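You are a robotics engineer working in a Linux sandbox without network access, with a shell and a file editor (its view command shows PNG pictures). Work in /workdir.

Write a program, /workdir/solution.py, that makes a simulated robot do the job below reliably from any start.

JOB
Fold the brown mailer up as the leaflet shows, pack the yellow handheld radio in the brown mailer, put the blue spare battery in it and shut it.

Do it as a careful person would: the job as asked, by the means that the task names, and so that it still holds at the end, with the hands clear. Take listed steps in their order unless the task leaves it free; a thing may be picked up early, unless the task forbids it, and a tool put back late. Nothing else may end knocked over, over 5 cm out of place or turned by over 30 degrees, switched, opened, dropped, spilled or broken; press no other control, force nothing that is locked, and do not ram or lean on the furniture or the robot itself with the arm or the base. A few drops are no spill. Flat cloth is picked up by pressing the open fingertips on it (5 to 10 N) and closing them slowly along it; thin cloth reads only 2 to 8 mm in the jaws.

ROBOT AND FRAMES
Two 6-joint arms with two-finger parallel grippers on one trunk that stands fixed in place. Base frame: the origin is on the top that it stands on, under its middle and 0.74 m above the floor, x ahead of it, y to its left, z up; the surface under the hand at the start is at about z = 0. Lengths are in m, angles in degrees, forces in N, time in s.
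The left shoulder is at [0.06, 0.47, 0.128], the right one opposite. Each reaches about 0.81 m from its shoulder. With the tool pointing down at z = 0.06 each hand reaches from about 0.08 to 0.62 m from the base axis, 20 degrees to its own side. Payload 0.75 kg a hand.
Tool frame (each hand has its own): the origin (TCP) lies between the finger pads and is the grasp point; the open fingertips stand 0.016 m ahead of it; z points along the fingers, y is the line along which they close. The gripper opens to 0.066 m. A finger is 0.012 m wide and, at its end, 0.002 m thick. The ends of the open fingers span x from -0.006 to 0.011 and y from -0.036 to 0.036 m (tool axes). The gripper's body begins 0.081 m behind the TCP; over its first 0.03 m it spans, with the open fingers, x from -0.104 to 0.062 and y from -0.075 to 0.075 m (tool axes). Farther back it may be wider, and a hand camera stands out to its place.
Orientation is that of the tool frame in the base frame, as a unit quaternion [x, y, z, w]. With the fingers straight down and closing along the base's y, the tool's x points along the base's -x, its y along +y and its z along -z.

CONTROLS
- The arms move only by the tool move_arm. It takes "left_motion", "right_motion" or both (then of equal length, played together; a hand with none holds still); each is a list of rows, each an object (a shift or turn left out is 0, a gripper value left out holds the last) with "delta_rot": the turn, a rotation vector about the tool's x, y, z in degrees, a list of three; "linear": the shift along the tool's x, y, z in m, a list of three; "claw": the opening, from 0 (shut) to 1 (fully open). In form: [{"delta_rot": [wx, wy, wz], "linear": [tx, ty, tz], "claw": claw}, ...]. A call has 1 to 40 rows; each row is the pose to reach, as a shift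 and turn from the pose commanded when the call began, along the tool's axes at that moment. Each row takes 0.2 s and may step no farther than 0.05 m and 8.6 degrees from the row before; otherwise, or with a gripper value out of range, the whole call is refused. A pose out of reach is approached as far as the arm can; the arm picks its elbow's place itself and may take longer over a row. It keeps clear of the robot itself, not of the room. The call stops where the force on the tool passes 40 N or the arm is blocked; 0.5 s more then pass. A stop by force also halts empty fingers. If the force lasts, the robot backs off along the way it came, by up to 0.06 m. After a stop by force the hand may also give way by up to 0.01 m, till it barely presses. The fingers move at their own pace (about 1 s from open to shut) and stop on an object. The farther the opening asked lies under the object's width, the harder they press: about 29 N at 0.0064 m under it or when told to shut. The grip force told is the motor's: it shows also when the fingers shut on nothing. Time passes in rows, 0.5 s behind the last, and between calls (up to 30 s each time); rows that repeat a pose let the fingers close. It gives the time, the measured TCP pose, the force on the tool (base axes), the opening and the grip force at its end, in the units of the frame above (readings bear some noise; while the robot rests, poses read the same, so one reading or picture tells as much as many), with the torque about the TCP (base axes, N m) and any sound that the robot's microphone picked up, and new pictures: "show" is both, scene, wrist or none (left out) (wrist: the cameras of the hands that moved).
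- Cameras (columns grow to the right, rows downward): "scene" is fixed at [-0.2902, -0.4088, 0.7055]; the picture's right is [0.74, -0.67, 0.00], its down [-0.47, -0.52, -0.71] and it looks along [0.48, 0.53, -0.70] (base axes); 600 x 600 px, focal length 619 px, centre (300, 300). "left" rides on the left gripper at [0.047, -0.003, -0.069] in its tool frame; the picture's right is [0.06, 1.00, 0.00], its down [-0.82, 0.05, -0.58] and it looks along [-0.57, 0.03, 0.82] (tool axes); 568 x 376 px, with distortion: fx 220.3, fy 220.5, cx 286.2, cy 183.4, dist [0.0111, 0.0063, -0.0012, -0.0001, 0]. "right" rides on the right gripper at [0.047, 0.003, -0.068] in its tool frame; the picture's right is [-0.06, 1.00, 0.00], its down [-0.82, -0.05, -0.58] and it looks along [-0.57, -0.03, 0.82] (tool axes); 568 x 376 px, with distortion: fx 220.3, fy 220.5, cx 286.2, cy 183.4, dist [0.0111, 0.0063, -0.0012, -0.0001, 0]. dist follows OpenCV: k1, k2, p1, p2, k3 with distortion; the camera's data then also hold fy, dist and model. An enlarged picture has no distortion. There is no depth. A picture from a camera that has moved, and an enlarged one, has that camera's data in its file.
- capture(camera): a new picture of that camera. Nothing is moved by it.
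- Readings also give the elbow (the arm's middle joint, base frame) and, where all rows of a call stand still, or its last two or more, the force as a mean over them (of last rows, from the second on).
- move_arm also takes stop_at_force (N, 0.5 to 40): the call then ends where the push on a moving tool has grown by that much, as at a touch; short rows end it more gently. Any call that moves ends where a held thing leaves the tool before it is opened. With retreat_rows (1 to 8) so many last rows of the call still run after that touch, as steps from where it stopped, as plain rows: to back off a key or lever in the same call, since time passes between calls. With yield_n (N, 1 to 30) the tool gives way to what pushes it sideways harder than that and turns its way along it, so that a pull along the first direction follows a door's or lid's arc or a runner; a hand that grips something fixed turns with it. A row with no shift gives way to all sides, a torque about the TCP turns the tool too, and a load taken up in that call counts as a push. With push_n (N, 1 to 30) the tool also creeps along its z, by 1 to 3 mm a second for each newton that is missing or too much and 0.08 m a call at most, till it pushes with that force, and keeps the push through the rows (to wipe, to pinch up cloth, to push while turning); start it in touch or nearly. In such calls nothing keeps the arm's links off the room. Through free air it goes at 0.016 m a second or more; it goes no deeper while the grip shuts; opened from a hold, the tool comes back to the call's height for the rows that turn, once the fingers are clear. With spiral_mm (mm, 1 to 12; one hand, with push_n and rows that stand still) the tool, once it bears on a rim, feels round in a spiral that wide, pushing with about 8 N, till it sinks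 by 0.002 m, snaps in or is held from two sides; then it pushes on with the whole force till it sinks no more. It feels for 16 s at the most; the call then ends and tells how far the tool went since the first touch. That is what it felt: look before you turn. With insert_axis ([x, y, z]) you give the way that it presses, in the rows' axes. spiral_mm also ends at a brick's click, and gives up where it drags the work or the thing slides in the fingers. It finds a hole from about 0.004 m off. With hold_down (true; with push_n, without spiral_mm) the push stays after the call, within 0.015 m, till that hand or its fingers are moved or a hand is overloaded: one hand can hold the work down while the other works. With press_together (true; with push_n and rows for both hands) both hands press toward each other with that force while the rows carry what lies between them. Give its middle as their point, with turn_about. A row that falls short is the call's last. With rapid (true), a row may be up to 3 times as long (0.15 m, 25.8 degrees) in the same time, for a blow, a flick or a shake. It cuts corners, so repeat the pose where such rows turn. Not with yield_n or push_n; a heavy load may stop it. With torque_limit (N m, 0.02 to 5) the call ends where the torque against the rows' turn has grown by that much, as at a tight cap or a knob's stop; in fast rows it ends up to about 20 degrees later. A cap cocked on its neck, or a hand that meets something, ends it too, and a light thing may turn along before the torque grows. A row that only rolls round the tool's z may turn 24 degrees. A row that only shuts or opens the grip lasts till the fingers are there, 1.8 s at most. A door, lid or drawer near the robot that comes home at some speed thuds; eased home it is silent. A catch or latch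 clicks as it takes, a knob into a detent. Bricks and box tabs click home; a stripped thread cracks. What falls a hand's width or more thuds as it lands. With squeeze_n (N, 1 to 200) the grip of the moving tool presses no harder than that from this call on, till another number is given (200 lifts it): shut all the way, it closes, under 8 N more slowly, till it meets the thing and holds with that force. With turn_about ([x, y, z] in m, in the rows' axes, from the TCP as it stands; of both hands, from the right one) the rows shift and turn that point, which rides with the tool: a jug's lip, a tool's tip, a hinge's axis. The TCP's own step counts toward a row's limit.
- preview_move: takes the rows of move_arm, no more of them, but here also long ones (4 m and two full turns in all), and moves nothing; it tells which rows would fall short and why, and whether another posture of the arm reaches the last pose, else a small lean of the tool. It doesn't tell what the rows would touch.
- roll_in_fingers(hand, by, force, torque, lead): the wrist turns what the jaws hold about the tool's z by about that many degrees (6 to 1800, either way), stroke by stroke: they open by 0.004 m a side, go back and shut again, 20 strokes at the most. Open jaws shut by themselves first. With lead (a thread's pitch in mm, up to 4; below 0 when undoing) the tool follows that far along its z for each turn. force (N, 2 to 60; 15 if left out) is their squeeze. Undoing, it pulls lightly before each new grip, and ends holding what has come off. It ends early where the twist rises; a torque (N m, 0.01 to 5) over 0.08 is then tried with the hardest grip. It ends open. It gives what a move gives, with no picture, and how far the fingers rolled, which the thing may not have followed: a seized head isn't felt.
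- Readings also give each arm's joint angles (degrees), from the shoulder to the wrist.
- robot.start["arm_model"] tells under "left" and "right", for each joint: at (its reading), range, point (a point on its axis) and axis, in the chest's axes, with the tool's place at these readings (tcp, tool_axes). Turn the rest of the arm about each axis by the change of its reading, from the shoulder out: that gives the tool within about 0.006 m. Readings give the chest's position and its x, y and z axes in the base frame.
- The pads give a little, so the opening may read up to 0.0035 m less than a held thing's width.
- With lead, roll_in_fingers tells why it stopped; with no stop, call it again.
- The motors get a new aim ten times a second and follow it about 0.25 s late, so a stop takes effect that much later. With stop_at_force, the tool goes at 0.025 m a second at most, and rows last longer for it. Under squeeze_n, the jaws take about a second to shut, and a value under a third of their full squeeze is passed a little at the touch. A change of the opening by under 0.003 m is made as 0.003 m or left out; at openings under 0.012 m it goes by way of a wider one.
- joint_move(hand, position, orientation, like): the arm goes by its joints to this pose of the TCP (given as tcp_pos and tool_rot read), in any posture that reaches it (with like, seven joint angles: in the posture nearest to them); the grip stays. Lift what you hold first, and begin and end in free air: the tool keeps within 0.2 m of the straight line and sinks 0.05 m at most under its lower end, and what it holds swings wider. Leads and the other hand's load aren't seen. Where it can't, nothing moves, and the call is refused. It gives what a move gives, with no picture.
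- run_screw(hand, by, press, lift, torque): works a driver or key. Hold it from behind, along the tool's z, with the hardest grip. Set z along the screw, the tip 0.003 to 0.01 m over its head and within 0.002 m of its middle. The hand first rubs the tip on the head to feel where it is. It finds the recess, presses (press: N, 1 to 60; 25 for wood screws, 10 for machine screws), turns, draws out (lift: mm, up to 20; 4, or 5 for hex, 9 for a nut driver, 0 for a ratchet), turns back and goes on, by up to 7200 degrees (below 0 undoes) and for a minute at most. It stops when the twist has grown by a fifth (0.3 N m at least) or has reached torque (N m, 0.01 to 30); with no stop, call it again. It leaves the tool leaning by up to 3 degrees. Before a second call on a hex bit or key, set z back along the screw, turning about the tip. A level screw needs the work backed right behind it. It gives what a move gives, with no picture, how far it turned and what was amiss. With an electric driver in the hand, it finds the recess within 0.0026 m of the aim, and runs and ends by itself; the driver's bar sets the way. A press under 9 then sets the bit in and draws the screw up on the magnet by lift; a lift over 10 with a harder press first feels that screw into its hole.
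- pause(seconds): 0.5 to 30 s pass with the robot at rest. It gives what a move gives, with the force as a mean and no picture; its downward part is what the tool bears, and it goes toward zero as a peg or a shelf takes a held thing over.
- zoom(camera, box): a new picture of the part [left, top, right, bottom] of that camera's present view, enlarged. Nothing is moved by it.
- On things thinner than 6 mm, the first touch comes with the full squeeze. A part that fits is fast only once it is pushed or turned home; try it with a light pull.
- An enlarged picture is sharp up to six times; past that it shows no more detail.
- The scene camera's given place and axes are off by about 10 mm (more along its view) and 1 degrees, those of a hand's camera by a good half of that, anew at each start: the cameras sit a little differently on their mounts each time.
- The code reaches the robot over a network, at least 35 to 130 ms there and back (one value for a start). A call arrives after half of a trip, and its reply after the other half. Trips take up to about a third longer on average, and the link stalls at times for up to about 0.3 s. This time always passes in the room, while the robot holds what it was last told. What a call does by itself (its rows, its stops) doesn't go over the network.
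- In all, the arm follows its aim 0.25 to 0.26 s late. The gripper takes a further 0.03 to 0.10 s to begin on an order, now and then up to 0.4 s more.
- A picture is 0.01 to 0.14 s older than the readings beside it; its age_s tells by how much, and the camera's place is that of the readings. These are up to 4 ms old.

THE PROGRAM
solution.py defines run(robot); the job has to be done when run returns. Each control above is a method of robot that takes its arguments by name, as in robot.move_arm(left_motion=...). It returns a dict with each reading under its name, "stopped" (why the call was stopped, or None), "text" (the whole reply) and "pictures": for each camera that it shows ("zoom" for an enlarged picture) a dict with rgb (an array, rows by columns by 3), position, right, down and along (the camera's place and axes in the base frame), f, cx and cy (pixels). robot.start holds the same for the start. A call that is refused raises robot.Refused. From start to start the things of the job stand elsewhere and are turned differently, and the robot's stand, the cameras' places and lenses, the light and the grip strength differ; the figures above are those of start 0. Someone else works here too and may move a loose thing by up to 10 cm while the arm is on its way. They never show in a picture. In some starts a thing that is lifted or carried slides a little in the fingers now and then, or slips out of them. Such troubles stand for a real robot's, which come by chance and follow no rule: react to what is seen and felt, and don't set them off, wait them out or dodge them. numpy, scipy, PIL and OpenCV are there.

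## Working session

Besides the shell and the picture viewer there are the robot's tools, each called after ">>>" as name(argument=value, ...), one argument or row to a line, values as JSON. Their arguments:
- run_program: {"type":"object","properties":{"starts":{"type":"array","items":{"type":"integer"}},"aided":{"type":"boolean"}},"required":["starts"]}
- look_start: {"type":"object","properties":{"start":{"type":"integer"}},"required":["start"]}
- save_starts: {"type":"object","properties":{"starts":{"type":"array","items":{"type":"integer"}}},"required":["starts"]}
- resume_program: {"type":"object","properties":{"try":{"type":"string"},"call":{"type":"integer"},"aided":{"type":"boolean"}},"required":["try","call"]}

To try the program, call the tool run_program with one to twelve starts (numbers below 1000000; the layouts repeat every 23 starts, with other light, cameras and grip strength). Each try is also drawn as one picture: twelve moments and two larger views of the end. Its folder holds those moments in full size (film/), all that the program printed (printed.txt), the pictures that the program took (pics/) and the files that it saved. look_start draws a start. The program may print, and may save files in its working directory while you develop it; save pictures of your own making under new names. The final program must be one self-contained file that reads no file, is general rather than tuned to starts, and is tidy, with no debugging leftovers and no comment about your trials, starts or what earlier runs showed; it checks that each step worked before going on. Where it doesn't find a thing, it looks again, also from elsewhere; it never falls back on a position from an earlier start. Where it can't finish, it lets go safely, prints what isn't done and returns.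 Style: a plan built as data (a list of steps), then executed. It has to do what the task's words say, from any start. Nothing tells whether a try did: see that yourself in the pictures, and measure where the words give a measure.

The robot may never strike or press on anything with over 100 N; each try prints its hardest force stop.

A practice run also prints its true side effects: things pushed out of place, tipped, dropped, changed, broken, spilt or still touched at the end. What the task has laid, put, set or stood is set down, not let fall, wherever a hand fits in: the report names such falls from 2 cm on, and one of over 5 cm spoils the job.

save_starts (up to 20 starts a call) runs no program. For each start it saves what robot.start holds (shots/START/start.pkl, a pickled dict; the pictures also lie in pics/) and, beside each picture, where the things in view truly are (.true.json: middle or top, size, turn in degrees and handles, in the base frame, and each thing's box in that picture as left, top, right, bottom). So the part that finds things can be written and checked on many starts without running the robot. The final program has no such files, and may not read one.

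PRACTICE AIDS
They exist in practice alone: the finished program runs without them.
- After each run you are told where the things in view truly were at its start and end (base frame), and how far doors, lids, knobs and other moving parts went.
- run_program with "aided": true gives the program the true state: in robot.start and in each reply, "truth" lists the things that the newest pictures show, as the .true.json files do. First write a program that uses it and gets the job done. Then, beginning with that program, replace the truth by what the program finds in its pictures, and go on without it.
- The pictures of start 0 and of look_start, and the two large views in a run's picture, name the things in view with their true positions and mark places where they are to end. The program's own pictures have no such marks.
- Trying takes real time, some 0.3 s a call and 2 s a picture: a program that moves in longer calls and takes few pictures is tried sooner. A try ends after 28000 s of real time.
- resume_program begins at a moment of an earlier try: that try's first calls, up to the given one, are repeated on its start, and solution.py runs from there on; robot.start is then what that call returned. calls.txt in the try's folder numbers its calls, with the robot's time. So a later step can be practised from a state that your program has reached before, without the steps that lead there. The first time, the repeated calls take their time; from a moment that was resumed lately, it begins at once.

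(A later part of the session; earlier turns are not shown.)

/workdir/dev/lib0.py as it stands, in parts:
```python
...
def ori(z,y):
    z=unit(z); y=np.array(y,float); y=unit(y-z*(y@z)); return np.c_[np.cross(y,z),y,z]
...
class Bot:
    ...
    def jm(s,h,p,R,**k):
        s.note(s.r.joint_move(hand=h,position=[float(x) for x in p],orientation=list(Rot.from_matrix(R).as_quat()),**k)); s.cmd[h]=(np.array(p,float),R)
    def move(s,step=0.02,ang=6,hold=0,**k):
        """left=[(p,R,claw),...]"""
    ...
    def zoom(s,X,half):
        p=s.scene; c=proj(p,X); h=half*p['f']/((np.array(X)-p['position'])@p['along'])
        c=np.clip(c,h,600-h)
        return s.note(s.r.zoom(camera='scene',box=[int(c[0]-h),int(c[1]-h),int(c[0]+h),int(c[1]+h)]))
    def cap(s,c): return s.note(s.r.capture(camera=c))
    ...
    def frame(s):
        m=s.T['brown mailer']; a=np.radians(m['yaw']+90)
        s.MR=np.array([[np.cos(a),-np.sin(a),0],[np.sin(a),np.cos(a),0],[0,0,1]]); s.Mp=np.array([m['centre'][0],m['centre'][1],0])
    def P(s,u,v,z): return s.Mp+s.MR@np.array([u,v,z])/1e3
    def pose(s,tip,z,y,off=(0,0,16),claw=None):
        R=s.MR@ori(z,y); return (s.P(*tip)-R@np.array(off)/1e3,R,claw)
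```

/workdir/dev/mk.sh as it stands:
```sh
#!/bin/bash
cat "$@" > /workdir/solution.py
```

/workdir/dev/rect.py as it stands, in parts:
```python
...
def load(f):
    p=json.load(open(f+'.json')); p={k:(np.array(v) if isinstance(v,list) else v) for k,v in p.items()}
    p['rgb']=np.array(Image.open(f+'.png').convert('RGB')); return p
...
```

View /workdir/tmp/a.png

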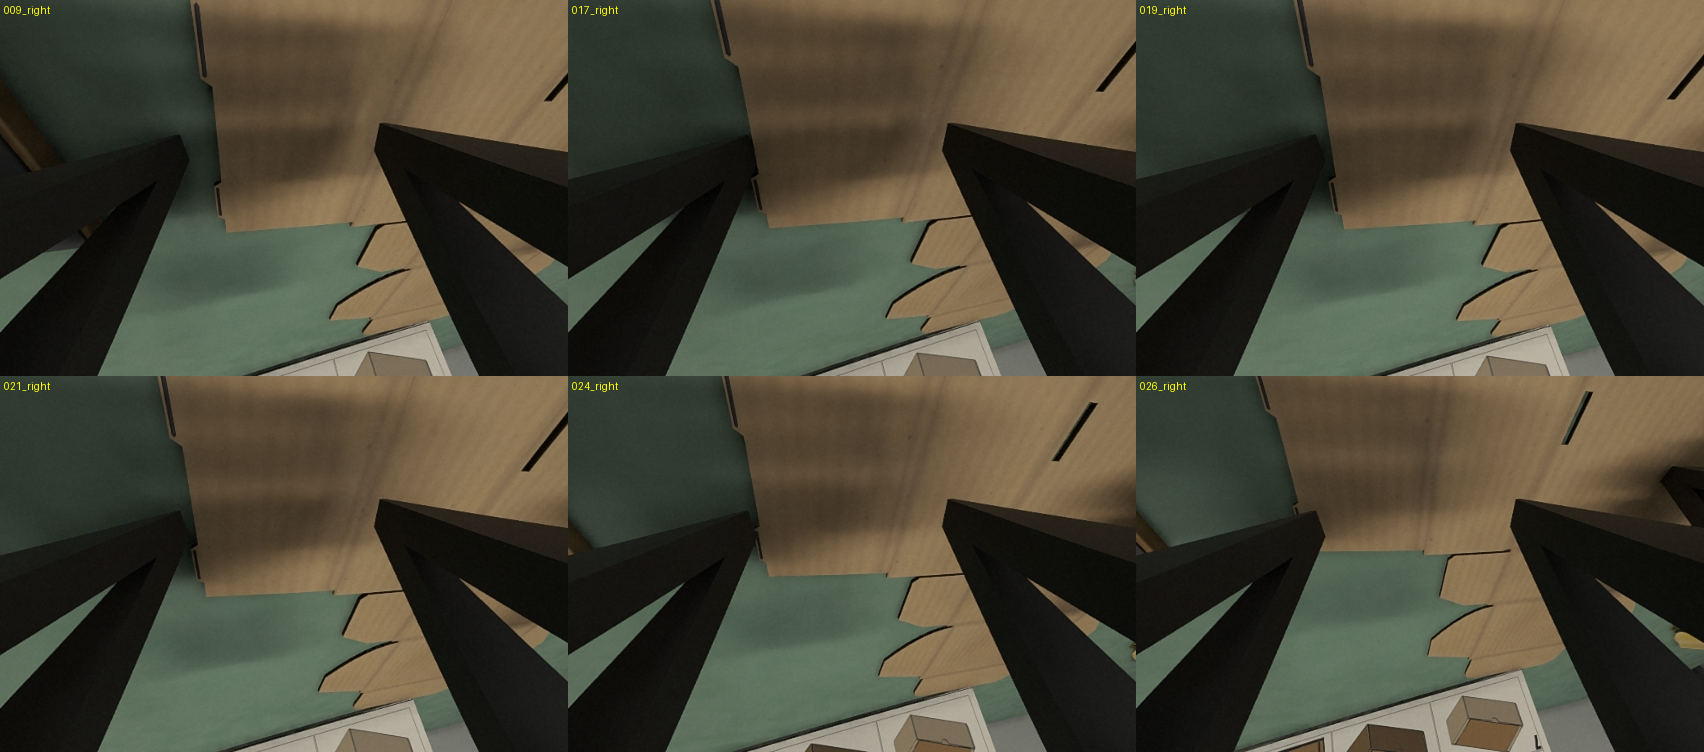

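```bash
cd /workdir; cat > dev/e2.py <<'E'
def run(robot):
    b=Bot(robot); b.frame(); log=[]
    rng=np.random.default_rng(int(robot.start['left_tcp_pos'][0]*1e4))
    def rec(tag,h,pic=None):
        r={k:v for k,v in b.last.items() if k not in ('pictures','truth','text','arm_model')}
        log.append(dict(tag=tag,h=h,cmd=dict(b.cmd),r=r,pic=pic))
    park={'left':[0.28,0.42,0.25],'right':[0.28,-0.35,0.25]}
    D=ori((0,0,-1),(0,1,0))
    for h in park: b.jm(h,park[h],D)
    log.append(dict(tag='scene',pic=b.zoom(b.P(70,0,0),0.29)['pictures']['zoom']))
    for h,sg in (('left',1),('right',-1)):
        b.jm(h,b.P(60,sg*120,150),D)
        for i in range(14):
            u=rng.uniform(20,170); v=sg*rng.uniform(30,200); z=rng.uniform(50,150)
            zd=np.array([rng.uniform(-.6,.3),-sg*rng.uniform(0,1),-1]); a=np.radians(rng.uniform(-50,50))
            b.move(**{h:[b.pose((u,v,z),zd,(np.sin(a),np.cos(a),0),claw=[1,1,0.5,1,0.25,1,0][i%7])]},step=0.03,ang=8,hold=3)
            rec('free',h,b.cap(h)['pictures'][h])
        # contact
        for (u,v,tl) in ((0,sg*40,0.4),):
            W=lambda du,dv,z:b.pose((u+du,v+dv,z),(0,-sg*tl,-1),(0,1,0),claw=0)
            b.move(**{h:[W(0,0,40)]},step=0.03,ang=8)
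            for d in ((0,0,15),(0,0,10),(0,0,5),(0,0,0),(0,0,-4),(0,0,-7),(4,0,-7),(8,0,-7),(0,0,-7),(-4,0,-7),(-8,0,-7),(0,0,-7),(0,sg*4,-7),(0,sg*8,-7),(0,0,-6),(0,-sg*3,-5),(0,0,0),(0,0,5),(0,0,10),(0,0,15),(0,0,20),(0,0,30)):
                b.move(**{h:[W(*d)]},hold=2); rec('contact',h,b.cap(h)['pictures'][h] if d in ((0,0,-7),(8,0,-7),(-8,0,-7),(0,0,15)) else None)
        b.move(**{h:[W(0,0,100)]})
        b.jm(h,park[h],D)
    pickle.dump(dict(log=log,model=robot.start['arm_model'],T0=robot.start['truth']),open('log.pkl','wb'))
E
dev/mk.sh dev/lib0.py dev/e2.py
```

```text
(no output)
```

>>> run_program(
  starts=[14,21,10],
  aided=true,
)

```text
start 14: the program ran to its end; ended at 147 s after 125 calls; force stops 0; side effects: none; picture: runs/008_start14/film.png
truly, at the start (base frame, m): brown mailer middle [0.156, 0.147, 0.002], turned -92.0 degrees; yellow handheld radio middle [0.136, -0.223, 0.021], turned -86.0 degrees; brown mailer inside top [0.16, 0.147, 0.003], turned -92.0 degrees; blue spare battery middle [0.035, -0.221, 0.019], turned -93.0 degrees; brown mailer lid middle [0.327, 0.141, 0.002], turned to -0.0 degrees (shut 90.0, open 0.0); brown mailer back wall middle [0.242, 0.144, 0.002], turned to -0.0 degrees (shut 90.0, open 0.0); brown mailer left lid wing middle [0.331, 0.244, 0.002], turned to 0.0 degrees (shut 90.0, open 0.0); brown mailer left back ear middle [0.245, 0.255, 0.002], turned to 0.0 degrees (shut 90.0, open 0.0); brown mailer tuck flap middle [0.408, 0.138, 0.002], turned to -0.0 degrees (shut 90.0, open 0.0); brown mailer right lid wing middle [0.323, 0.037, 0.002], turned to 0.0 degrees (shut 90.0, open 0.0); brown mailer right back ear middle [0.237, 0.033, 0.002], turned to 0.0 degrees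 (shut 90.0, open 0.0); brown mailer left outer wall middle [0.161, 0.271, 0.002], turned to -0.0 degrees (shut 90.0, open 0.0); brown mailer left wall top middle [0.162, 0.307, 0.002], turned to 0.0 degrees (shut 90.0, open 0.0); brown mailer right inner wall middle [0.148, -0.047, 0.002], turned to 0.0 degrees (shut 90.0, open 0.0); mailer leaflet middle [0.565, -0.026, 0.133], turned -82.0 degrees; brown mailer right outer wall middle [0.151, 0.024, 0.002], turned to -0.0 degrees (shut 90.0, open 0.0)
truly, at the end (base frame, m): brown mailer middle [0.156, 0.155, 0.002], turned -92.0 degrees; yellow handheld radio middle [0.136, -0.223, 0.021], turned -86.0 degrees; brown mailer inside top [0.16, 0.155, 0.003], turned -92.0 degrees; blue spare battery middle [0.035, -0.221, 0.019], turned -93.0 degrees; duster middle [0.352, 0.551, 0.018], its own corners [[0.282, 0.526, 0.001], [0.23, 0.578, 0.007], [0.5, 0.557, 0.001], [0.378, 0.436, 0.001]], 28% lying open; brown mailer left inner wall middle [0.162, 0.349, 0.002], turned to 0.1 degrees (shut 90.0, open 0.0); brown mailer left wall top middle [0.161, 0.314, 0.002], turned to -0.1 degrees (shut 90.0, open 0.0); brown mailer left back ear middle [0.244, 0.263, 0.002], turned to 0.0 degrees (shut 90.0, open 0.0); brown mailer left lid wing middle [0.33, 0.252, 0.002], turned to 0.0 degrees (shut 90.0, open 0.0); brown mailer left outer wall middle [0.16, 0.278, 0.002], turned to 0.0 degrees (shut 90.0, open 0.0); black job board middle [0.08, -0.22, 0.012], turned -89.0 degrees; brown mailer left front ear middle [0.074, 0.269, 0.002], turned to 0.0 degrees (shut 90.0, open 0.0); brown mailer back wall middle [0.242, 0.152, 0.002], turned to 0.0 degrees (shut 90.0, open 0.0); brown mailer lid middle [0.327, 0.149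, 0.002], turned to 0.0 degrees (shut 90.0, open 0.0); brown mailer tuck flap middle [0.408, 0.146, 0.002], turned to -0.0 degrees (shut 90.0, open 0.0); brown mailer front wall middle [0.069, 0.158, 0.002], turned to 0.1 degrees (shut 90.0, open 0.0)
truly, parts that move: brown mailer lid turns from 90 (shut) to 0 (open) degrees: -0 at the start, -0.1 to -0 on the way, 0 at the end; brown mailer back wall turns from 90 (shut) to 0 (open) degrees: -0 at the start, -0 to 0.1 on the way, 0 at the end; brown mailer left lid wing turns from 90 (shut) to 0 (open) degrees: 0 at the start, 0 to 0 on the way, 0 at the end; brown mailer left back ear turns from 90 (shut) to 0 (open) degrees: 0 at the start, 0 to 0 on the way, 0 at the end; brown mailer tuck flap turns from 90 (shut) to 0 (open) degrees: -0 at the start, -0 to -0 on the way, -0 at the end; brown mailer right lid wing turns from 90 (shut) to 0 (open) degrees: 0 at the start, 0 to 0.1 on the way, 0.1 at the end; brown mailer right back ear turns from 90 (shut) to 0 (open) degrees: 0 at the start, 0 to 0 on the way, 0 at the end; brown mailer left outer wall turns from 90 (shut) to 0 (open) degrees: -0 at the start, -0 to 0.8 on the way, 0 at the end
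   !! ['right hand out of reach, approached as far as the arm can: row 6 (row 6: the arm is stretched; short by 0.017 m and 6.0 degrees)']

start 21: the program ran to its end; ended at 142 s after 125 calls; force stops 0; side effects: none; picture: runs/008_start21/film.png
truly, at the start (base frame, m): brown mailer middle [0.154, 0.099, 0.002], turned -94.0 degrees; yellow handheld radio middle [0.199, -0.24, 0.021], turned -82.0 degrees; brown mailer inside top [0.158, 0.099, 0.003], turned -94.0 degrees; blue spare battery middle [0.098, -0.246, 0.019], turned -89.0 degrees; brown mailer lid middle [0.325, 0.087, 0.002], turned to -0.0 degrees (shut 90.0, open 0.0); brown mailer tuck flap middle [0.406, 0.082, 0.002], turned to -0.0 degrees (shut 90.0, open 0.0); brown mailer right lid wing middle [0.318, -0.016, 0.002], turned to 0.0 degrees (shut 90.0, open 0.0); brown mailer back wall middle [0.24, 0.093, 0.002], turned to -0.0 degrees (shut 90.0, open 0.0); brown mailer left lid wing middle [0.332, 0.19, 0.002], turned to 0.0 degrees (shut 90.0, open 0.0); brown mailer right back ear middle [0.231, -0.018, 0.002], turned to 0.0 degrees (shut 90.0, open 0.0); mailer leaflet middle [0.57, 0.116, 0.133], turned -99.0 degrees; brown mailer left back ear middle [0.246, 0.204, 0.002], turned to 0.0 degrees (shut 90.0, open 0.0); brown mailer right outer wall middle [0.145, -0.024, 0.002], turned to -0.0 degrees (shut 90.0, open 0.0); brown mailer left outer wall middle [0.162, 0.222, 0.002], turned to -0.0 degrees (shut 90.0, open 0.0); brown mailer right wall top middle [0.143, -0.06, 0.002], turned to 0.0 degrees (shut 90.0, open 0.0); brown mailer left wall top middle [0.165, 0.258, 0.002], turned to 0.0 degrees (shut 90.0, open 0.0)
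truly, at the end (base frame, m): brown mailer middle [0.151, 0.099, 0.002], turned -94.0 degrees; yellow handheld radio middle [0.199, -0.24, 0.021], turned -82.0 degrees; brown mailer inside top [0.155, 0.099, 0.003], turned -94.0 degrees; blue spare battery middle [0.098, -0.246, 0.019], turned -89.0 degrees; duster middle [0.352, 0.551, 0.018], its own corners [[0.282, 0.526, 0.001], [0.23, 0.578, 0.007], [0.5, 0.556, 0.001], [0.378, 0.436, 0.001]], 28% lying open; brown mailer left inner wall middle [0.164, 0.293, 0.002], turned to -0.0 degrees (shut 90.0, open 0.0); black job board middle [0.143, -0.242, 0.012], turned -85.0 degrees; brown mailer left wall top middle [0.161, 0.258, 0.002], turned to 0.0 degrees (shut 90.0, open 0.0); brown mailer left back ear middle [0.243, 0.204, 0.002], turned to 0.2 degrees (shut 90.0, open 0.0); brown mailer left outer wall middle [0.159, 0.222, 0.002], turned to 0.0 degrees (shut 90.0, open 0.0); brown mailer left lid wing middle [0.329, 0.191, 0.002], turned to 0.2 degrees (shut 90.0, open 0.0); brown mailer left front ear middle [0.073, 0.216, 0.002], turned to 0.0 degrees (shut 90.0, open 0.0); brown mailer right inner wall middle [0.137, -0.095, 0.002], turned to -0.0 degrees (shut 90.0, open 0.0); brown mailer right wall top middle [0.14, -0.06, 0.002], turned to -0.0 degrees (shut 90.0, open 0.0); brown mailer back wall middle [0.237, 0.093, 0.002], turned to -0.0 degrees (shut 90.0, open 0.0); brown mailer lid middle [0.322, 0.087, 0.002], turned to 0.0 degrees (shut 90.0, open 0.0)
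truly, parts that move: brown mailer lid turns from 90 (shut) to 0 (open) degrees: -0 at the start, -0 to -0 on the way, 0 at the end; brown mailer tuck flap turns from 90 (shut) to 0 (open) degrees: -0 at the start, -0 to -0 on the way, -0 at the end; brown mailer right lid wing turns from 90 (shut) to 0 (open) degrees: 0 at the start, 0 to 0 on the way, 0 at the end; brown mailer back wall turns from 90 (shut) to 0 (open) degrees: -0 at the start, -0 to -0 on the way, -0 at the end; brown mailer left lid wing turns from 90 (shut) to 0 (open) degrees: 0 at the start, 0 to 0.2 on the way, 0.2 at the end; brown mailer right back ear turns from 90 (shut) to 0 (open) degrees: 0 at the start, 0 to 0 on the way, 0 at the end; brown mailer left back ear turns from 90 (shut) to 0 (open) degrees: 0 at the start, 0 to 0.2 on the way, 0.2 at the end; brown mailer right outer wall turns from 90 (shut) to 0 (open) degrees: -0 at the start, -0 to 0.2 on the way, 0 at the end

start 10: the program ran to its end; ended at 145 s after 125 calls; force stops 0; side effects: none; picture: runs/008_start10/film.png
truly, at the start (base frame, m): brown mailer middle [0.162, 0.124, 0.002], turned -78.0 degrees; yellow handheld radio middle [0.207, -0.222, 0.021], turned -86.0 degrees; brown mailer inside top [0.166, 0.124, 0.003], turned -78.0 degrees; blue spare battery middle [0.106, -0.221, 0.019], turned -93.0 degrees; brown mailer right lid wing middle [0.351, 0.057, 0.002], turned to 0.0 degrees (shut 90.0, open 0.0); brown mailer lid middle [0.33, 0.158, 0.002], turned to -0.0 degrees (shut 90.0, open 0.0); brown mailer right back ear middle [0.268, 0.032, 0.002], turned to 0.0 degrees (shut 90.0, open 0.0); brown mailer back wall middle [0.247, 0.141, 0.002], turned to -0.0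 degrees (shut 90.0, open 0.0); brown mailer tuck flap middle [0.41, 0.175, 0.002], turned to -0.0 degrees (shut 90.0, open 0.0); mailer leaflet middle [0.548, 0.004, 0.133], turned -93.0 degrees; brown mailer left lid wing middle [0.309, 0.26, 0.002], turned to 0.0 degrees (shut 90.0, open 0.0); brown mailer right outer wall middle [0.187, 0.003, 0.002], turned to -0.0 degrees (shut 90.0, open 0.0); brown mailer left back ear middle [0.223, 0.25, 0.002], turned to 0.0 degrees (shut 90.0, open 0.0); brown mailer right wall top middle [0.195, -0.032, 0.002], turned to 0.0 degrees (shut 90.0, open 0.0); brown mailer right inner wall middle [0.202, -0.067, 0.002], turned to 0.0 degrees (shut 90.0, open 0.0); black job board middle [0.151, -0.22, 0.012], turned -89.0 degrees
truly, at the end (base frame, m): brown mailer middle [0.16, 0.122, 0.002], turned -79.0 degrees; yellow handheld radio middle [0.207, -0.222, 0.021], turned -86.0 degrees; brown mailer inside top [0.163, 0.122, 0.003], turned -79.0 degrees; blue spare battery middle [0.106, -0.221, 0.019], turned -93.0 degrees; brown mailer left lid wing middle [0.307, 0.257, 0.002], turned to 0.0 degrees (shut 90.0, open 0.0); black job board middle [0.151, -0.22, 0.012], turned -89.0 degrees; brown mailer left back ear middle [0.221, 0.247, 0.002], turned to 0.2 degrees (shut 90.0, open 0.0); brown mailer left inner wall middle [0.121, 0.312, 0.002], turned to -0.0 degrees (shut 90.0, open 0.0); brown mailer left wall top middle [0.128, 0.278, 0.002], turned to 0.0 degrees (shut 90.0, open 0.0); brown mailer left outer wall middle [0.135, 0.243, 0.002], turned to 0.0 degrees (shut 90.0, open 0.0); brown mailer lid middle [0.328, 0.155, 0.002], turned to 0.0 degrees (shut 90.0, open 0.0); brown mailer tuck flap middle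 [0.407, 0.172, 0.002], turned to -0.0 degrees (shut 90.0, open 0.0); brown mailer right inner wall middle [0.198, -0.069, 0.002], turned to -0.0 degrees (shut 90.0, open 0.0); brown mailer back wall middle [0.245, 0.139, 0.002], turned to -0.0 degrees (shut 90.0, open 0.0); brown mailer left front ear middle [0.054, 0.214, 0.002], turned to 0.2 degrees (shut 90.0, open 0.0); brown mailer right wall top middle [0.191, -0.035, 0.002], turned to -0.0 degrees (shut 90.0, open 0.0)
truly, parts that move: brown mailer right lid wing turns from 90 (shut) to 0 (open) degrees: 0 at the start, 0 to 0.2 on the way, 0.2 at the end; brown mailer lid turns from 90 (shut) to 0 (open) degrees: -0 at the start, -0 to -0 on the way, 0 at the end; brown mailer right back ear turns from 90 (shut) to 0 (open) degrees: 0 at the start, 0 to 0.1 on the way, 0.1 at the end; brown mailer back wall turns from 90 (shut) to 0 (open) degrees: -0 at the start, -0 to -0 on the way, -0 at the end; brown mailer tuck flap turns from 90 (shut) to 0 (open) degrees: -0 at the start, -0 to -0 on the way, -0 at the end; brown mailer left lid wing turns from 90 (shut) to 0 (open) degrees: 0 at the start, 0 to 0 on the way, 0 at the end; brown mailer right outer wall turns from 90 (shut) to 0 (open) degrees: -0 at the start, -0 to 0.4 on the way, 0 at the end; brown mailer left back ear turns from 90 (shut) to 0 (open) degrees: 0 at the start, 0 to 0.2 on the way, 0.2 at the end
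```

```bash
cd /workdir; ls -d runs/*/log.pkl
```

```text
runs/008_start10/log.pkl
runs/008_start14/log.pkl
runs/008_start21/log.pkl
```

```bash
cd /workdir; cat > dev/kin.py <<'E'
import numpy as np,pickle
from scipy.spatial.transform import Rotation as Rot
np.set_printoptions(precision=2,suppress=True,linewidth=200)
IDX=[0,1,3,4,5,6]
def rodr(a,t):
    K=np.array([[0,-a[2],a[1]],[a[2],0,-a[0]],[-a[1],a[0],0]]); return np.eye(3)+np.sin(t)*K+(1-np.cos(t))*K@K
class Kin:
    def __init__(s,m,chest=(0,0,0.128)):
        s.at=np.radians(np.array(m['at'])[IDX]); s.pt=np.array(m['point'])[IDX]+chest; a=np.array(m['axis'])[IDX]; s.ax=a/np.linalg.norm(a,axis=1)[:,None]
        s.tcp=np.array(m['tcp'])+chest; s.R=Rot.from_matrix(np.array(m['tool_axes']).T).as_matrix(); s.rng=np.radians(np.array(m['range'])[IDX])
    def fk(s,q,full=False):
        R=np.eye(3); t=np.zeros(3); P=[];A=[]
        for i in range(6):
            P.append(R@s.pt[i]+t); A.append(R@s.ax[i])
            r=rodr(s.ax[i],q[i]-s.at[i]); t=t+R@(s.pt[i]-r@s.pt[i]); R=R@r
        p=R@s.tcp+t
        if full: return p,R@s.R,np.array(P),np.array(A)
        return p,R@s.R
    def jac(s,q):
        p,R,P,A=s.fk(q,True); return p,R,np.vstack([np.cross(A,p-P).T,A.T])
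    def ik(s,p,R,q,n=30):
        q=np.array(q,float)
        for _ in range(n):
            p0,R0,J=s.jac(q); e=np.r_[p-p0,Rot.from_matrix(R@R0.T).as_rotvec()]
            if np.abs(e).max()<1e-6: break
            d=np.linalg.solve(J.T@J+1e-6*np.eye(6),J.T@e); q+=d*min(1,0.4/np.abs(d).max())
        return q,np.linalg.norm(e)
def rq(r,h): return np.radians(np.array(r[h+'_joint angles'])[IDX])
def rp(r,h): return np.array(r[h+'_tcp_pos']),Rot.from_quat(r[h+'_tool_rot']).as_matrix()
E
python3 - <<'E'
import sys; sys.path.insert(0,'dev')
from kin import *
D=pickle.load(open('runs/008_start21/log.pkl','rb'))
for h in ('left','right'):
    K=Kin(D['model'][h]); print(h)
    prev=None
    for e in D['log']:
        if e.get('h')!=h: continue
        q=rq(e['r'],h); p,R=rp(e['r'],h); pf,Rf=K.fk(q)
        q2,_=K.ik(p,R,q)
        qc,_=K.ik(*e['cmd'][h],q)
        F=np.array(e['r'].get(h+'_mean force',e['r'][h+'_contact_force'])); T=np.array(e['r'][h+'_ft_torque'])
        tau=K.jac(q)[2].T@np.r_[F,T]
        if h=='left' or e['tag']=='contact': print(e['tag'][0],'fk',(pf-p)*1e3,'q-qc',np.degrees(q2-qc),'tau',tau,'mv',np.sign(np.round(qc-prev,3)).astype(int) if prev is not None else '')
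        prev=qc
E
```

```text
left
f fk [0.27 0.08 0.12] q-qc [ 0.34  0.08  0.1  -0.21  0.18  0.02] tau [ 0.2  -0.68 -0.89  0.18 -0.07 -0.01] mv 
f fk [-0.22 -0.1   0.03] q-qc [ 0.08  0.2   1.07 -0.24 -0.44  0.37] tau [ 0.47  0.1   1.33 -0.06  0.68  0.05] mv [-1  1 -1 -1  1 -1]
f fk [0.31 0.22 0.16] q-qc [ 0.27  1.21 -0.12 -0.48  0.02  0.2 ] tau [-0.45 -0.   -1.35  0.21 -0.86  0.01] mv [-1 -1  1  1 -1  1]
f fk [-0.11  0.18 -0.29] q-qc [ 0.09  0.75  0.18 -0.3  -0.2   0.18] tau [-0.17 -0.05 -0.26 -0.01 -0.22 -0.01] mv [ 1 -1  1 -1 -1  1]
f fk [ 0.14  0.32 -0.42] q-qc [ 0.09  0.72  0.11 -0.11  0.13 -0.51] tau [-0.1  -0.05 -1.04  0.1  -0.48 -0.11] mv [-1 -1  1  1 -1  1]
f fk [ 0.23 -0.18  0.05] q-qc [-0.26  0.45  0.77  0.19  0.33  0.3 ] tau [ 0.13  0.38  1.69 -0.    0.95  0.03] mv [ 1  1 -1 -1  1 -1]
f fk [ 0.32  0.34 -0.11] q-qc [ 0.25  0.39 -0.22 -0.79  0.06  0.63] tau [-0.04 -0.73 -0.74  0.21 -0.05  0.01] mv [-1  1  1  1 -1 -1]
f fk [-0.28 -0.2  -0.25] q-qc [-0.19  0.79  0.1  -0.03  0.08  0.46] tau [-0.52  0.08 -1.32  0.17 -0.82  0.03] mv [ 1 -1  1 -1 -1 -1]
f fk [ 0.37 -0.07 -0.04] q-qc [ 0.15  0.8  -0.05  0.12  0.17 -0.55] tau [-0.16 -0.21 -1.3   0.21 -0.67 -0.02] mv [-1 -1  1 -1 -1  1]
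f fk [-0.35  0.19 -0.32] q-qc [ 0.38  0.64 -0.08 -0.81  0.14  0.95] tau [-0.2  -0.16 -1.32  0.23 -0.56  0.  ] mv [-1 -1  1  1 -1 -1]
f fk [ 0.24 -0.14  0.24] q-qc [-0.42  0.43  0.78  0.24  0.29 -0.54] tau [-0.08  0.35  1.38 -0.23  0.59 -0.05] mv [ 1  1 -1 -1 -1  1]
f fk [-0.2  -0.08  0.45] q-qc [ 0.03  0.42  0.63 -0.41 -0.08 -0.21] tau [ 0.75 -0.06  1.03 -0.27  0.79 -0.1 ] mv [-1  1 -1  1  1  1]
f fk [-0.23  0.46  0.02] q-qc [ 0.25  0.69  0.03 -0.24 -0.28  0.21] tau [-0.43 -0.05 -1.12  0.43 -0.66  0.07] mv [-1 -1  1 -1  1 -1]
f fk [ 0.03 -0.08 -0.08] q-qc [-0.    0.52  1.02 -0.29 -0.31  0.2 ] tau [ 0.56  0.09  1.29 -0.35  0.68 -0.  ] mv [ 1  1 -1  1 -1 -1]
c fk [-0.28 -0.21  0.16] q-qc [-0.5   0.43 -0.29  0.14  0.52 -0.53] tau [ 0.07 -0.78 -0.89  0.14 -0.18  0.04] mv [ 1 -1  1 -1 -1  1]
c fk [-0.39  0.23 -0.03] q-qc [-0.41  0.39 -0.29 -0.    0.35 -0.21] tau [-0.1  -0.76 -0.89  0.06 -0.21  0.02] mv [ 0  1  1  1 -1 -1]
c fk [-0.3   0.16 -0.16] q-qc [-0.39  0.22 -0.26 -0.15  0.48 -0.04] tau [-0.04 -0.81 -0.96  0.07 -0.26  0.  ] mv [ 0  1  1  1 -1 -1]
c fk [-0.24 -0.2   0.12] q-qc [-0.4  -0.12 -0.18  0.01  0.4  -0.18] tau [-0.   -2.41 -1.57  0.14 -0.13  0.02] mv [ 0  1  1  1 -1 -1]
c fk [-0.22  0.04 -0.17] q-qc [-0.44 -0.62 -0.35  0.2   0.51 -0.19] tau [-0.22 -4.89 -2.36  0.16 -0.    0.01] mv [ 0  1  1  1 -1 -1]
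c fk [ 0.22 -0.26  0.28] q-qc [-0.44 -1.02 -0.41  0.62  0.47 -0.65] tau [-0.07 -6.19 -2.96  0.26  0.01  0.01] mv [ 0  1  1  1 -1 -1]
c fk [ 0.36 -0.04  0.27] q-qc [ 0.29 -1.25 -0.12  0.16  0.32  0.11] tau [ 0.23 -5.88 -2.34  0.34  0.23  0.08] mv [-1  1 -1  1  1 -1]
c fk [ 0.19 -0.21  0.26] q-qc [ 0.81 -1.44  0.18  0.46  0.3   0.01] tau [ 1.05 -6.51 -1.99  0.44  0.76  0.02] mv [-1  1 -1  1  1 -1]
c fk [-0.01  0.27 -0.14] q-qc [-0.47 -0.95 -0.47  0.77  0.49 -1.05] tau [-0.37 -6.76 -3.25  0.2  -0.05 -0.02] mv [ 1 -1  1 -1 -1  1]
c fk [-0.18 -0.07 -0.22] q-qc [-0.91 -0.82 -0.64  0.43  0.24 -0.64] tau [-1.3  -6.48 -3.42 -0.03 -0.5  -0.04] mv [ 1 -1  1 -1 -1  1]
c fk [ 0.05  0.19 -0.11] q-qc [-1.38 -0.75 -0.77  0.13 -0.12 -0.55] tau [-1.6  -5.   -4.46 -0.02 -1.46 -0.04] mv [ 1 -1  1 -1 -1  1]
c fk [-0.38  0.15 -0.43] q-qc [-0.1  -1.19 -0.12  0.16 -0.41  0.07] tau [-0.05 -5.5  -3.39  0.29 -0.54  0.02] mv [-1  1 -1  1  1 -1]
c fk [-0.25 -0.2  -0.24] q-qc [ 0.05 -0.64 -0.85  0.59 -0.16 -0.34] tau [-0.06 -5.02 -4.68  0.36 -1.1  -0.01] mv [-1 -1  1  1 -1 -1]
c fk [0.44 0.13 0.06] q-qc [ 0.47 -0.27 -1.25  0.44 -0.39 -0.06] tau [ 0.33 -4.62 -5.95  0.61 -1.69  0.03] mv [-1 -1  1  1 -1 -1]
c fk [ 0.22 -0.08  0.16] q-qc [-0.25 -1.04 -0.02  0.76 -0.33 -0.74] tau [-0.06 -4.8  -2.95  0.29 -0.45  0.02] mv [ 1  1 -1 -1  1  1]
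c fk [ 0.17  0.2  -0.18] q-qc [-0.56 -1.1   0.18  0.56  0.1  -0.7 ] tau [-0.55 -5.21 -1.53  0.06  0.25  0.02] mv [ 1  1 -1 -1  1  1]
c fk [ 0.12  0.01 -0.01] q-qc [-0.27  0.08 -0.21  0.55 -0.45 -0.65] tau [-0.29 -2.39 -2.81  0.19 -0.97 -0.  ] mv [-1 -1  1 -1  1  1]
c fk [ 0.19 -0.32  0.36] q-qc [-0.38  0.56  0.14  0.76 -0.07 -1.3 ] tau [-0.32 -0.86 -1.59  0.08 -0.67  0.  ] mv [ 0 -1 -1 -1  1  1]
c fk [ 0.43  0.02 -0.06] q-qc [-0.25  1.11  0.44  0.59 -0.1  -0.98] tau [-0.23  0.4  -0.38 -0.02 -0.38  0.01] mv [ 0 -1 -1 -1  1  1]
c fk [ 0.47  0.15 -0.23] q-qc [-0.29  1.03  0.7   0.57  0.17 -1.09] tau [-0.06  0.81  0.44 -0.04 -0.02 -0.  ] mv [ 0 -1 -1 -1  1  1]
c fk [0.65 0.01 0.1 ] q-qc [-0.15  0.96  0.91  0.07  0.24 -0.41] tau [-0.02  1.11  1.05 -0.15  0.21 -0.04] mv [ 0 -1 -1 -1  1  1]
c fk [-0.38  0.28 -0.21] q-qc [-0.23  1.08  0.91  0.16  0.13 -0.47] tau [-0.02  1.12  1.11 -0.1   0.2  -0.02] mv [ 0 -1 -1 -1  1  1]
right
c fk [-0.28 -0.12 -0.33] q-qc [-0.25  0.19  0.56  0.18 -0.03 -0.07] tau [-0.11 -0.76 -0.51 -0.05 -0.07 -0.02] mv [ 1 -1  1 -1 -1  1]
c fk [-0.06  0.05 -0.21] q-qc [-0.24  0.29  0.56  0.15 -0.14  0.07] tau [-0.18 -0.94 -0.7  -0.01 -0.17  0.03] mv [ 0  1  1  1 -1 -1]
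c fk [-0.22  0.15 -0.16] q-qc [-0.27  0.09  0.47  0.26 -0.17 -0.03] tau [-0.07 -2.44 -1.48  0.01 -0.26  0.01] mv [ 0  1  1  1 -1 -1]
c fk [-0.34  0.19  0.24] q-qc [-0.26 -0.36  0.33  0.17 -0.07  0.06] tau [-0.05 -4.22 -2.    0.09 -0.1   0.05] mv [ 0  1  1  1 -1 -1]
c fk [-0.15 -0.1  -0.36] q-qc [-0.17 -0.71  0.13 -0.04  0.1   0.43] tau [ 0.03 -5.76 -2.62  0.1  -0.13  0.01] mv [ 0  1  1  1 -1 -1]
c fk [-0.55  0.02  0.13] q-qc [-0.24 -0.95  0.07  0.09  0.07  0.28] tau [-0.1  -6.99 -2.97  0.12 -0.04  0.02] mv [ 0  1  1  1 -1 -1]
c fk [-0.13 -0.15  0.16] q-qc [ 0.18 -1.04  0.26  0.15 -0.14  0.41] tau [ 0.11 -7.55 -2.56  0.21  0.34  0.08] mv [-1  1 -1  1  1 -1]
c fk [-0.3  -0.16  0.14] q-qc [ 0.58 -1.14  0.46  0.26 -0.34  0.38] tau [ 0.74 -7.57 -2.18  0.34  0.53  0.06] mv [-1  1 -1  1  1 -1]
c fk [-0.54  0.05 -0.16] q-qc [-0.35 -0.91  0.03  0.58  0.01 -0.77] tau [-0.14 -7.89 -3.    0.11  0.17 -0.02] mv [ 1 -1  1 -1 -1  1]
c fk [-0.09 -0.02 -0.3 ] q-qc [-0.68 -0.88 -0.03  0.29 -0.11 -0.43] tau [-0.56 -7.59 -3.05 -0.06  0.04 -0.05] mv [ 1 -1  1 -1 -1  1]
c fk [ 0.34 -0.27 -0.09] q-qc [-1.07 -0.71 -0.33  0.26 -0.01 -0.55] tau [-1.   -7.67 -3.81 -0.17 -0.43 -0.08] mv [ 1 -1  1 -1 -1  1]
c fk [-0.12  0.05 -0.12] q-qc [-0.17 -0.92  0.06  0.02 -0.33  0.26] tau [-0.16 -7.01 -3.25  0.12 -0.27  0.04] mv [-1  1 -1  1  1 -1]
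c fk [-0.12 -0.18 -0.2 ] q-qc [-0.13 -0.48 -0.59  0.14 -0.58  0.22] tau [-0.15 -7.31 -5.17  0.12 -1.42 -0.  ] mv [-1 -1  1  1 -1 -1]
c fk [0.01 0.24 0.42] q-qc [-0.07 -0.2  -1.03  0.26 -0.87  0.19] tau [-0.23 -6.7  -6.35  0.2  -2.34  0.09] mv [-1 -1  1  1 -1 -1]
c fk [0.54 0.08 0.03] q-qc [-0.27 -0.89  0.17  0.51 -0.27 -0.41] tau [-0.46 -6.06 -2.44  0.01 -0.06  0.02] mv [ 1  1 -1 -1  1  1]
c fk [ 0.62 -0.21 -0.03] q-qc [-0.28 -0.96  0.47  0.41 -0.17 -0.35] tau [-0.32 -6.61 -1.79  0.04  0.49 -0.01] mv [ 1  1 -1 -1  1  1]
c fk [-0.09 -0.15 -0.13] q-qc [-0.22  0.02 -0.2   0.44 -0.48 -0.44] tau [-0.33 -5.38 -3.86  0.06 -1.05 -0.  ] mv [-1 -1  1  0  1  0]
c fk [-0.06  0.12  0.21] q-qc [-0.2   0.39  0.16  0.34 -0.76 -0.38] tau [-0.37 -3.01 -3.06  0.02 -1.25  0.  ] mv [ 0 -1 -1 -1  1  1]
c fk [-0.17 -0.27 -0.41] q-qc [-0.19  0.78  0.26  0.25 -0.43 -0.2 ] tau [-0.29 -1.73 -1.88  0.   -0.78  0.01] mv [ 0 -1 -1 -1  1  1]
c fk [-0.18 -0.45 -0.28] q-qc [-0.21  1.2   0.47  0.3  -0.35 -0.38] tau [-0.21 -0.8  -0.98 -0.04 -0.45 -0.02] mv [ 0 -1 -1 -1  1  1]
c fk [0.23 0.32 0.71] q-qc [-0.19  1.61  0.65  0.28 -0.23 -0.36] tau [-0.17  0.37 -0.15 -0.08 -0.25 -0.05] mv [ 0 -1 -1 -1  1  1]
c fk [-0.06  0.11  0.38] q-qc [-0.21  1.78  1.05  0.28 -0.08 -0.39] tau [-0.22  1.5   0.82 -0.06  0.08  0.01] mv [ 0 -1 -1 -1  1  1]
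```

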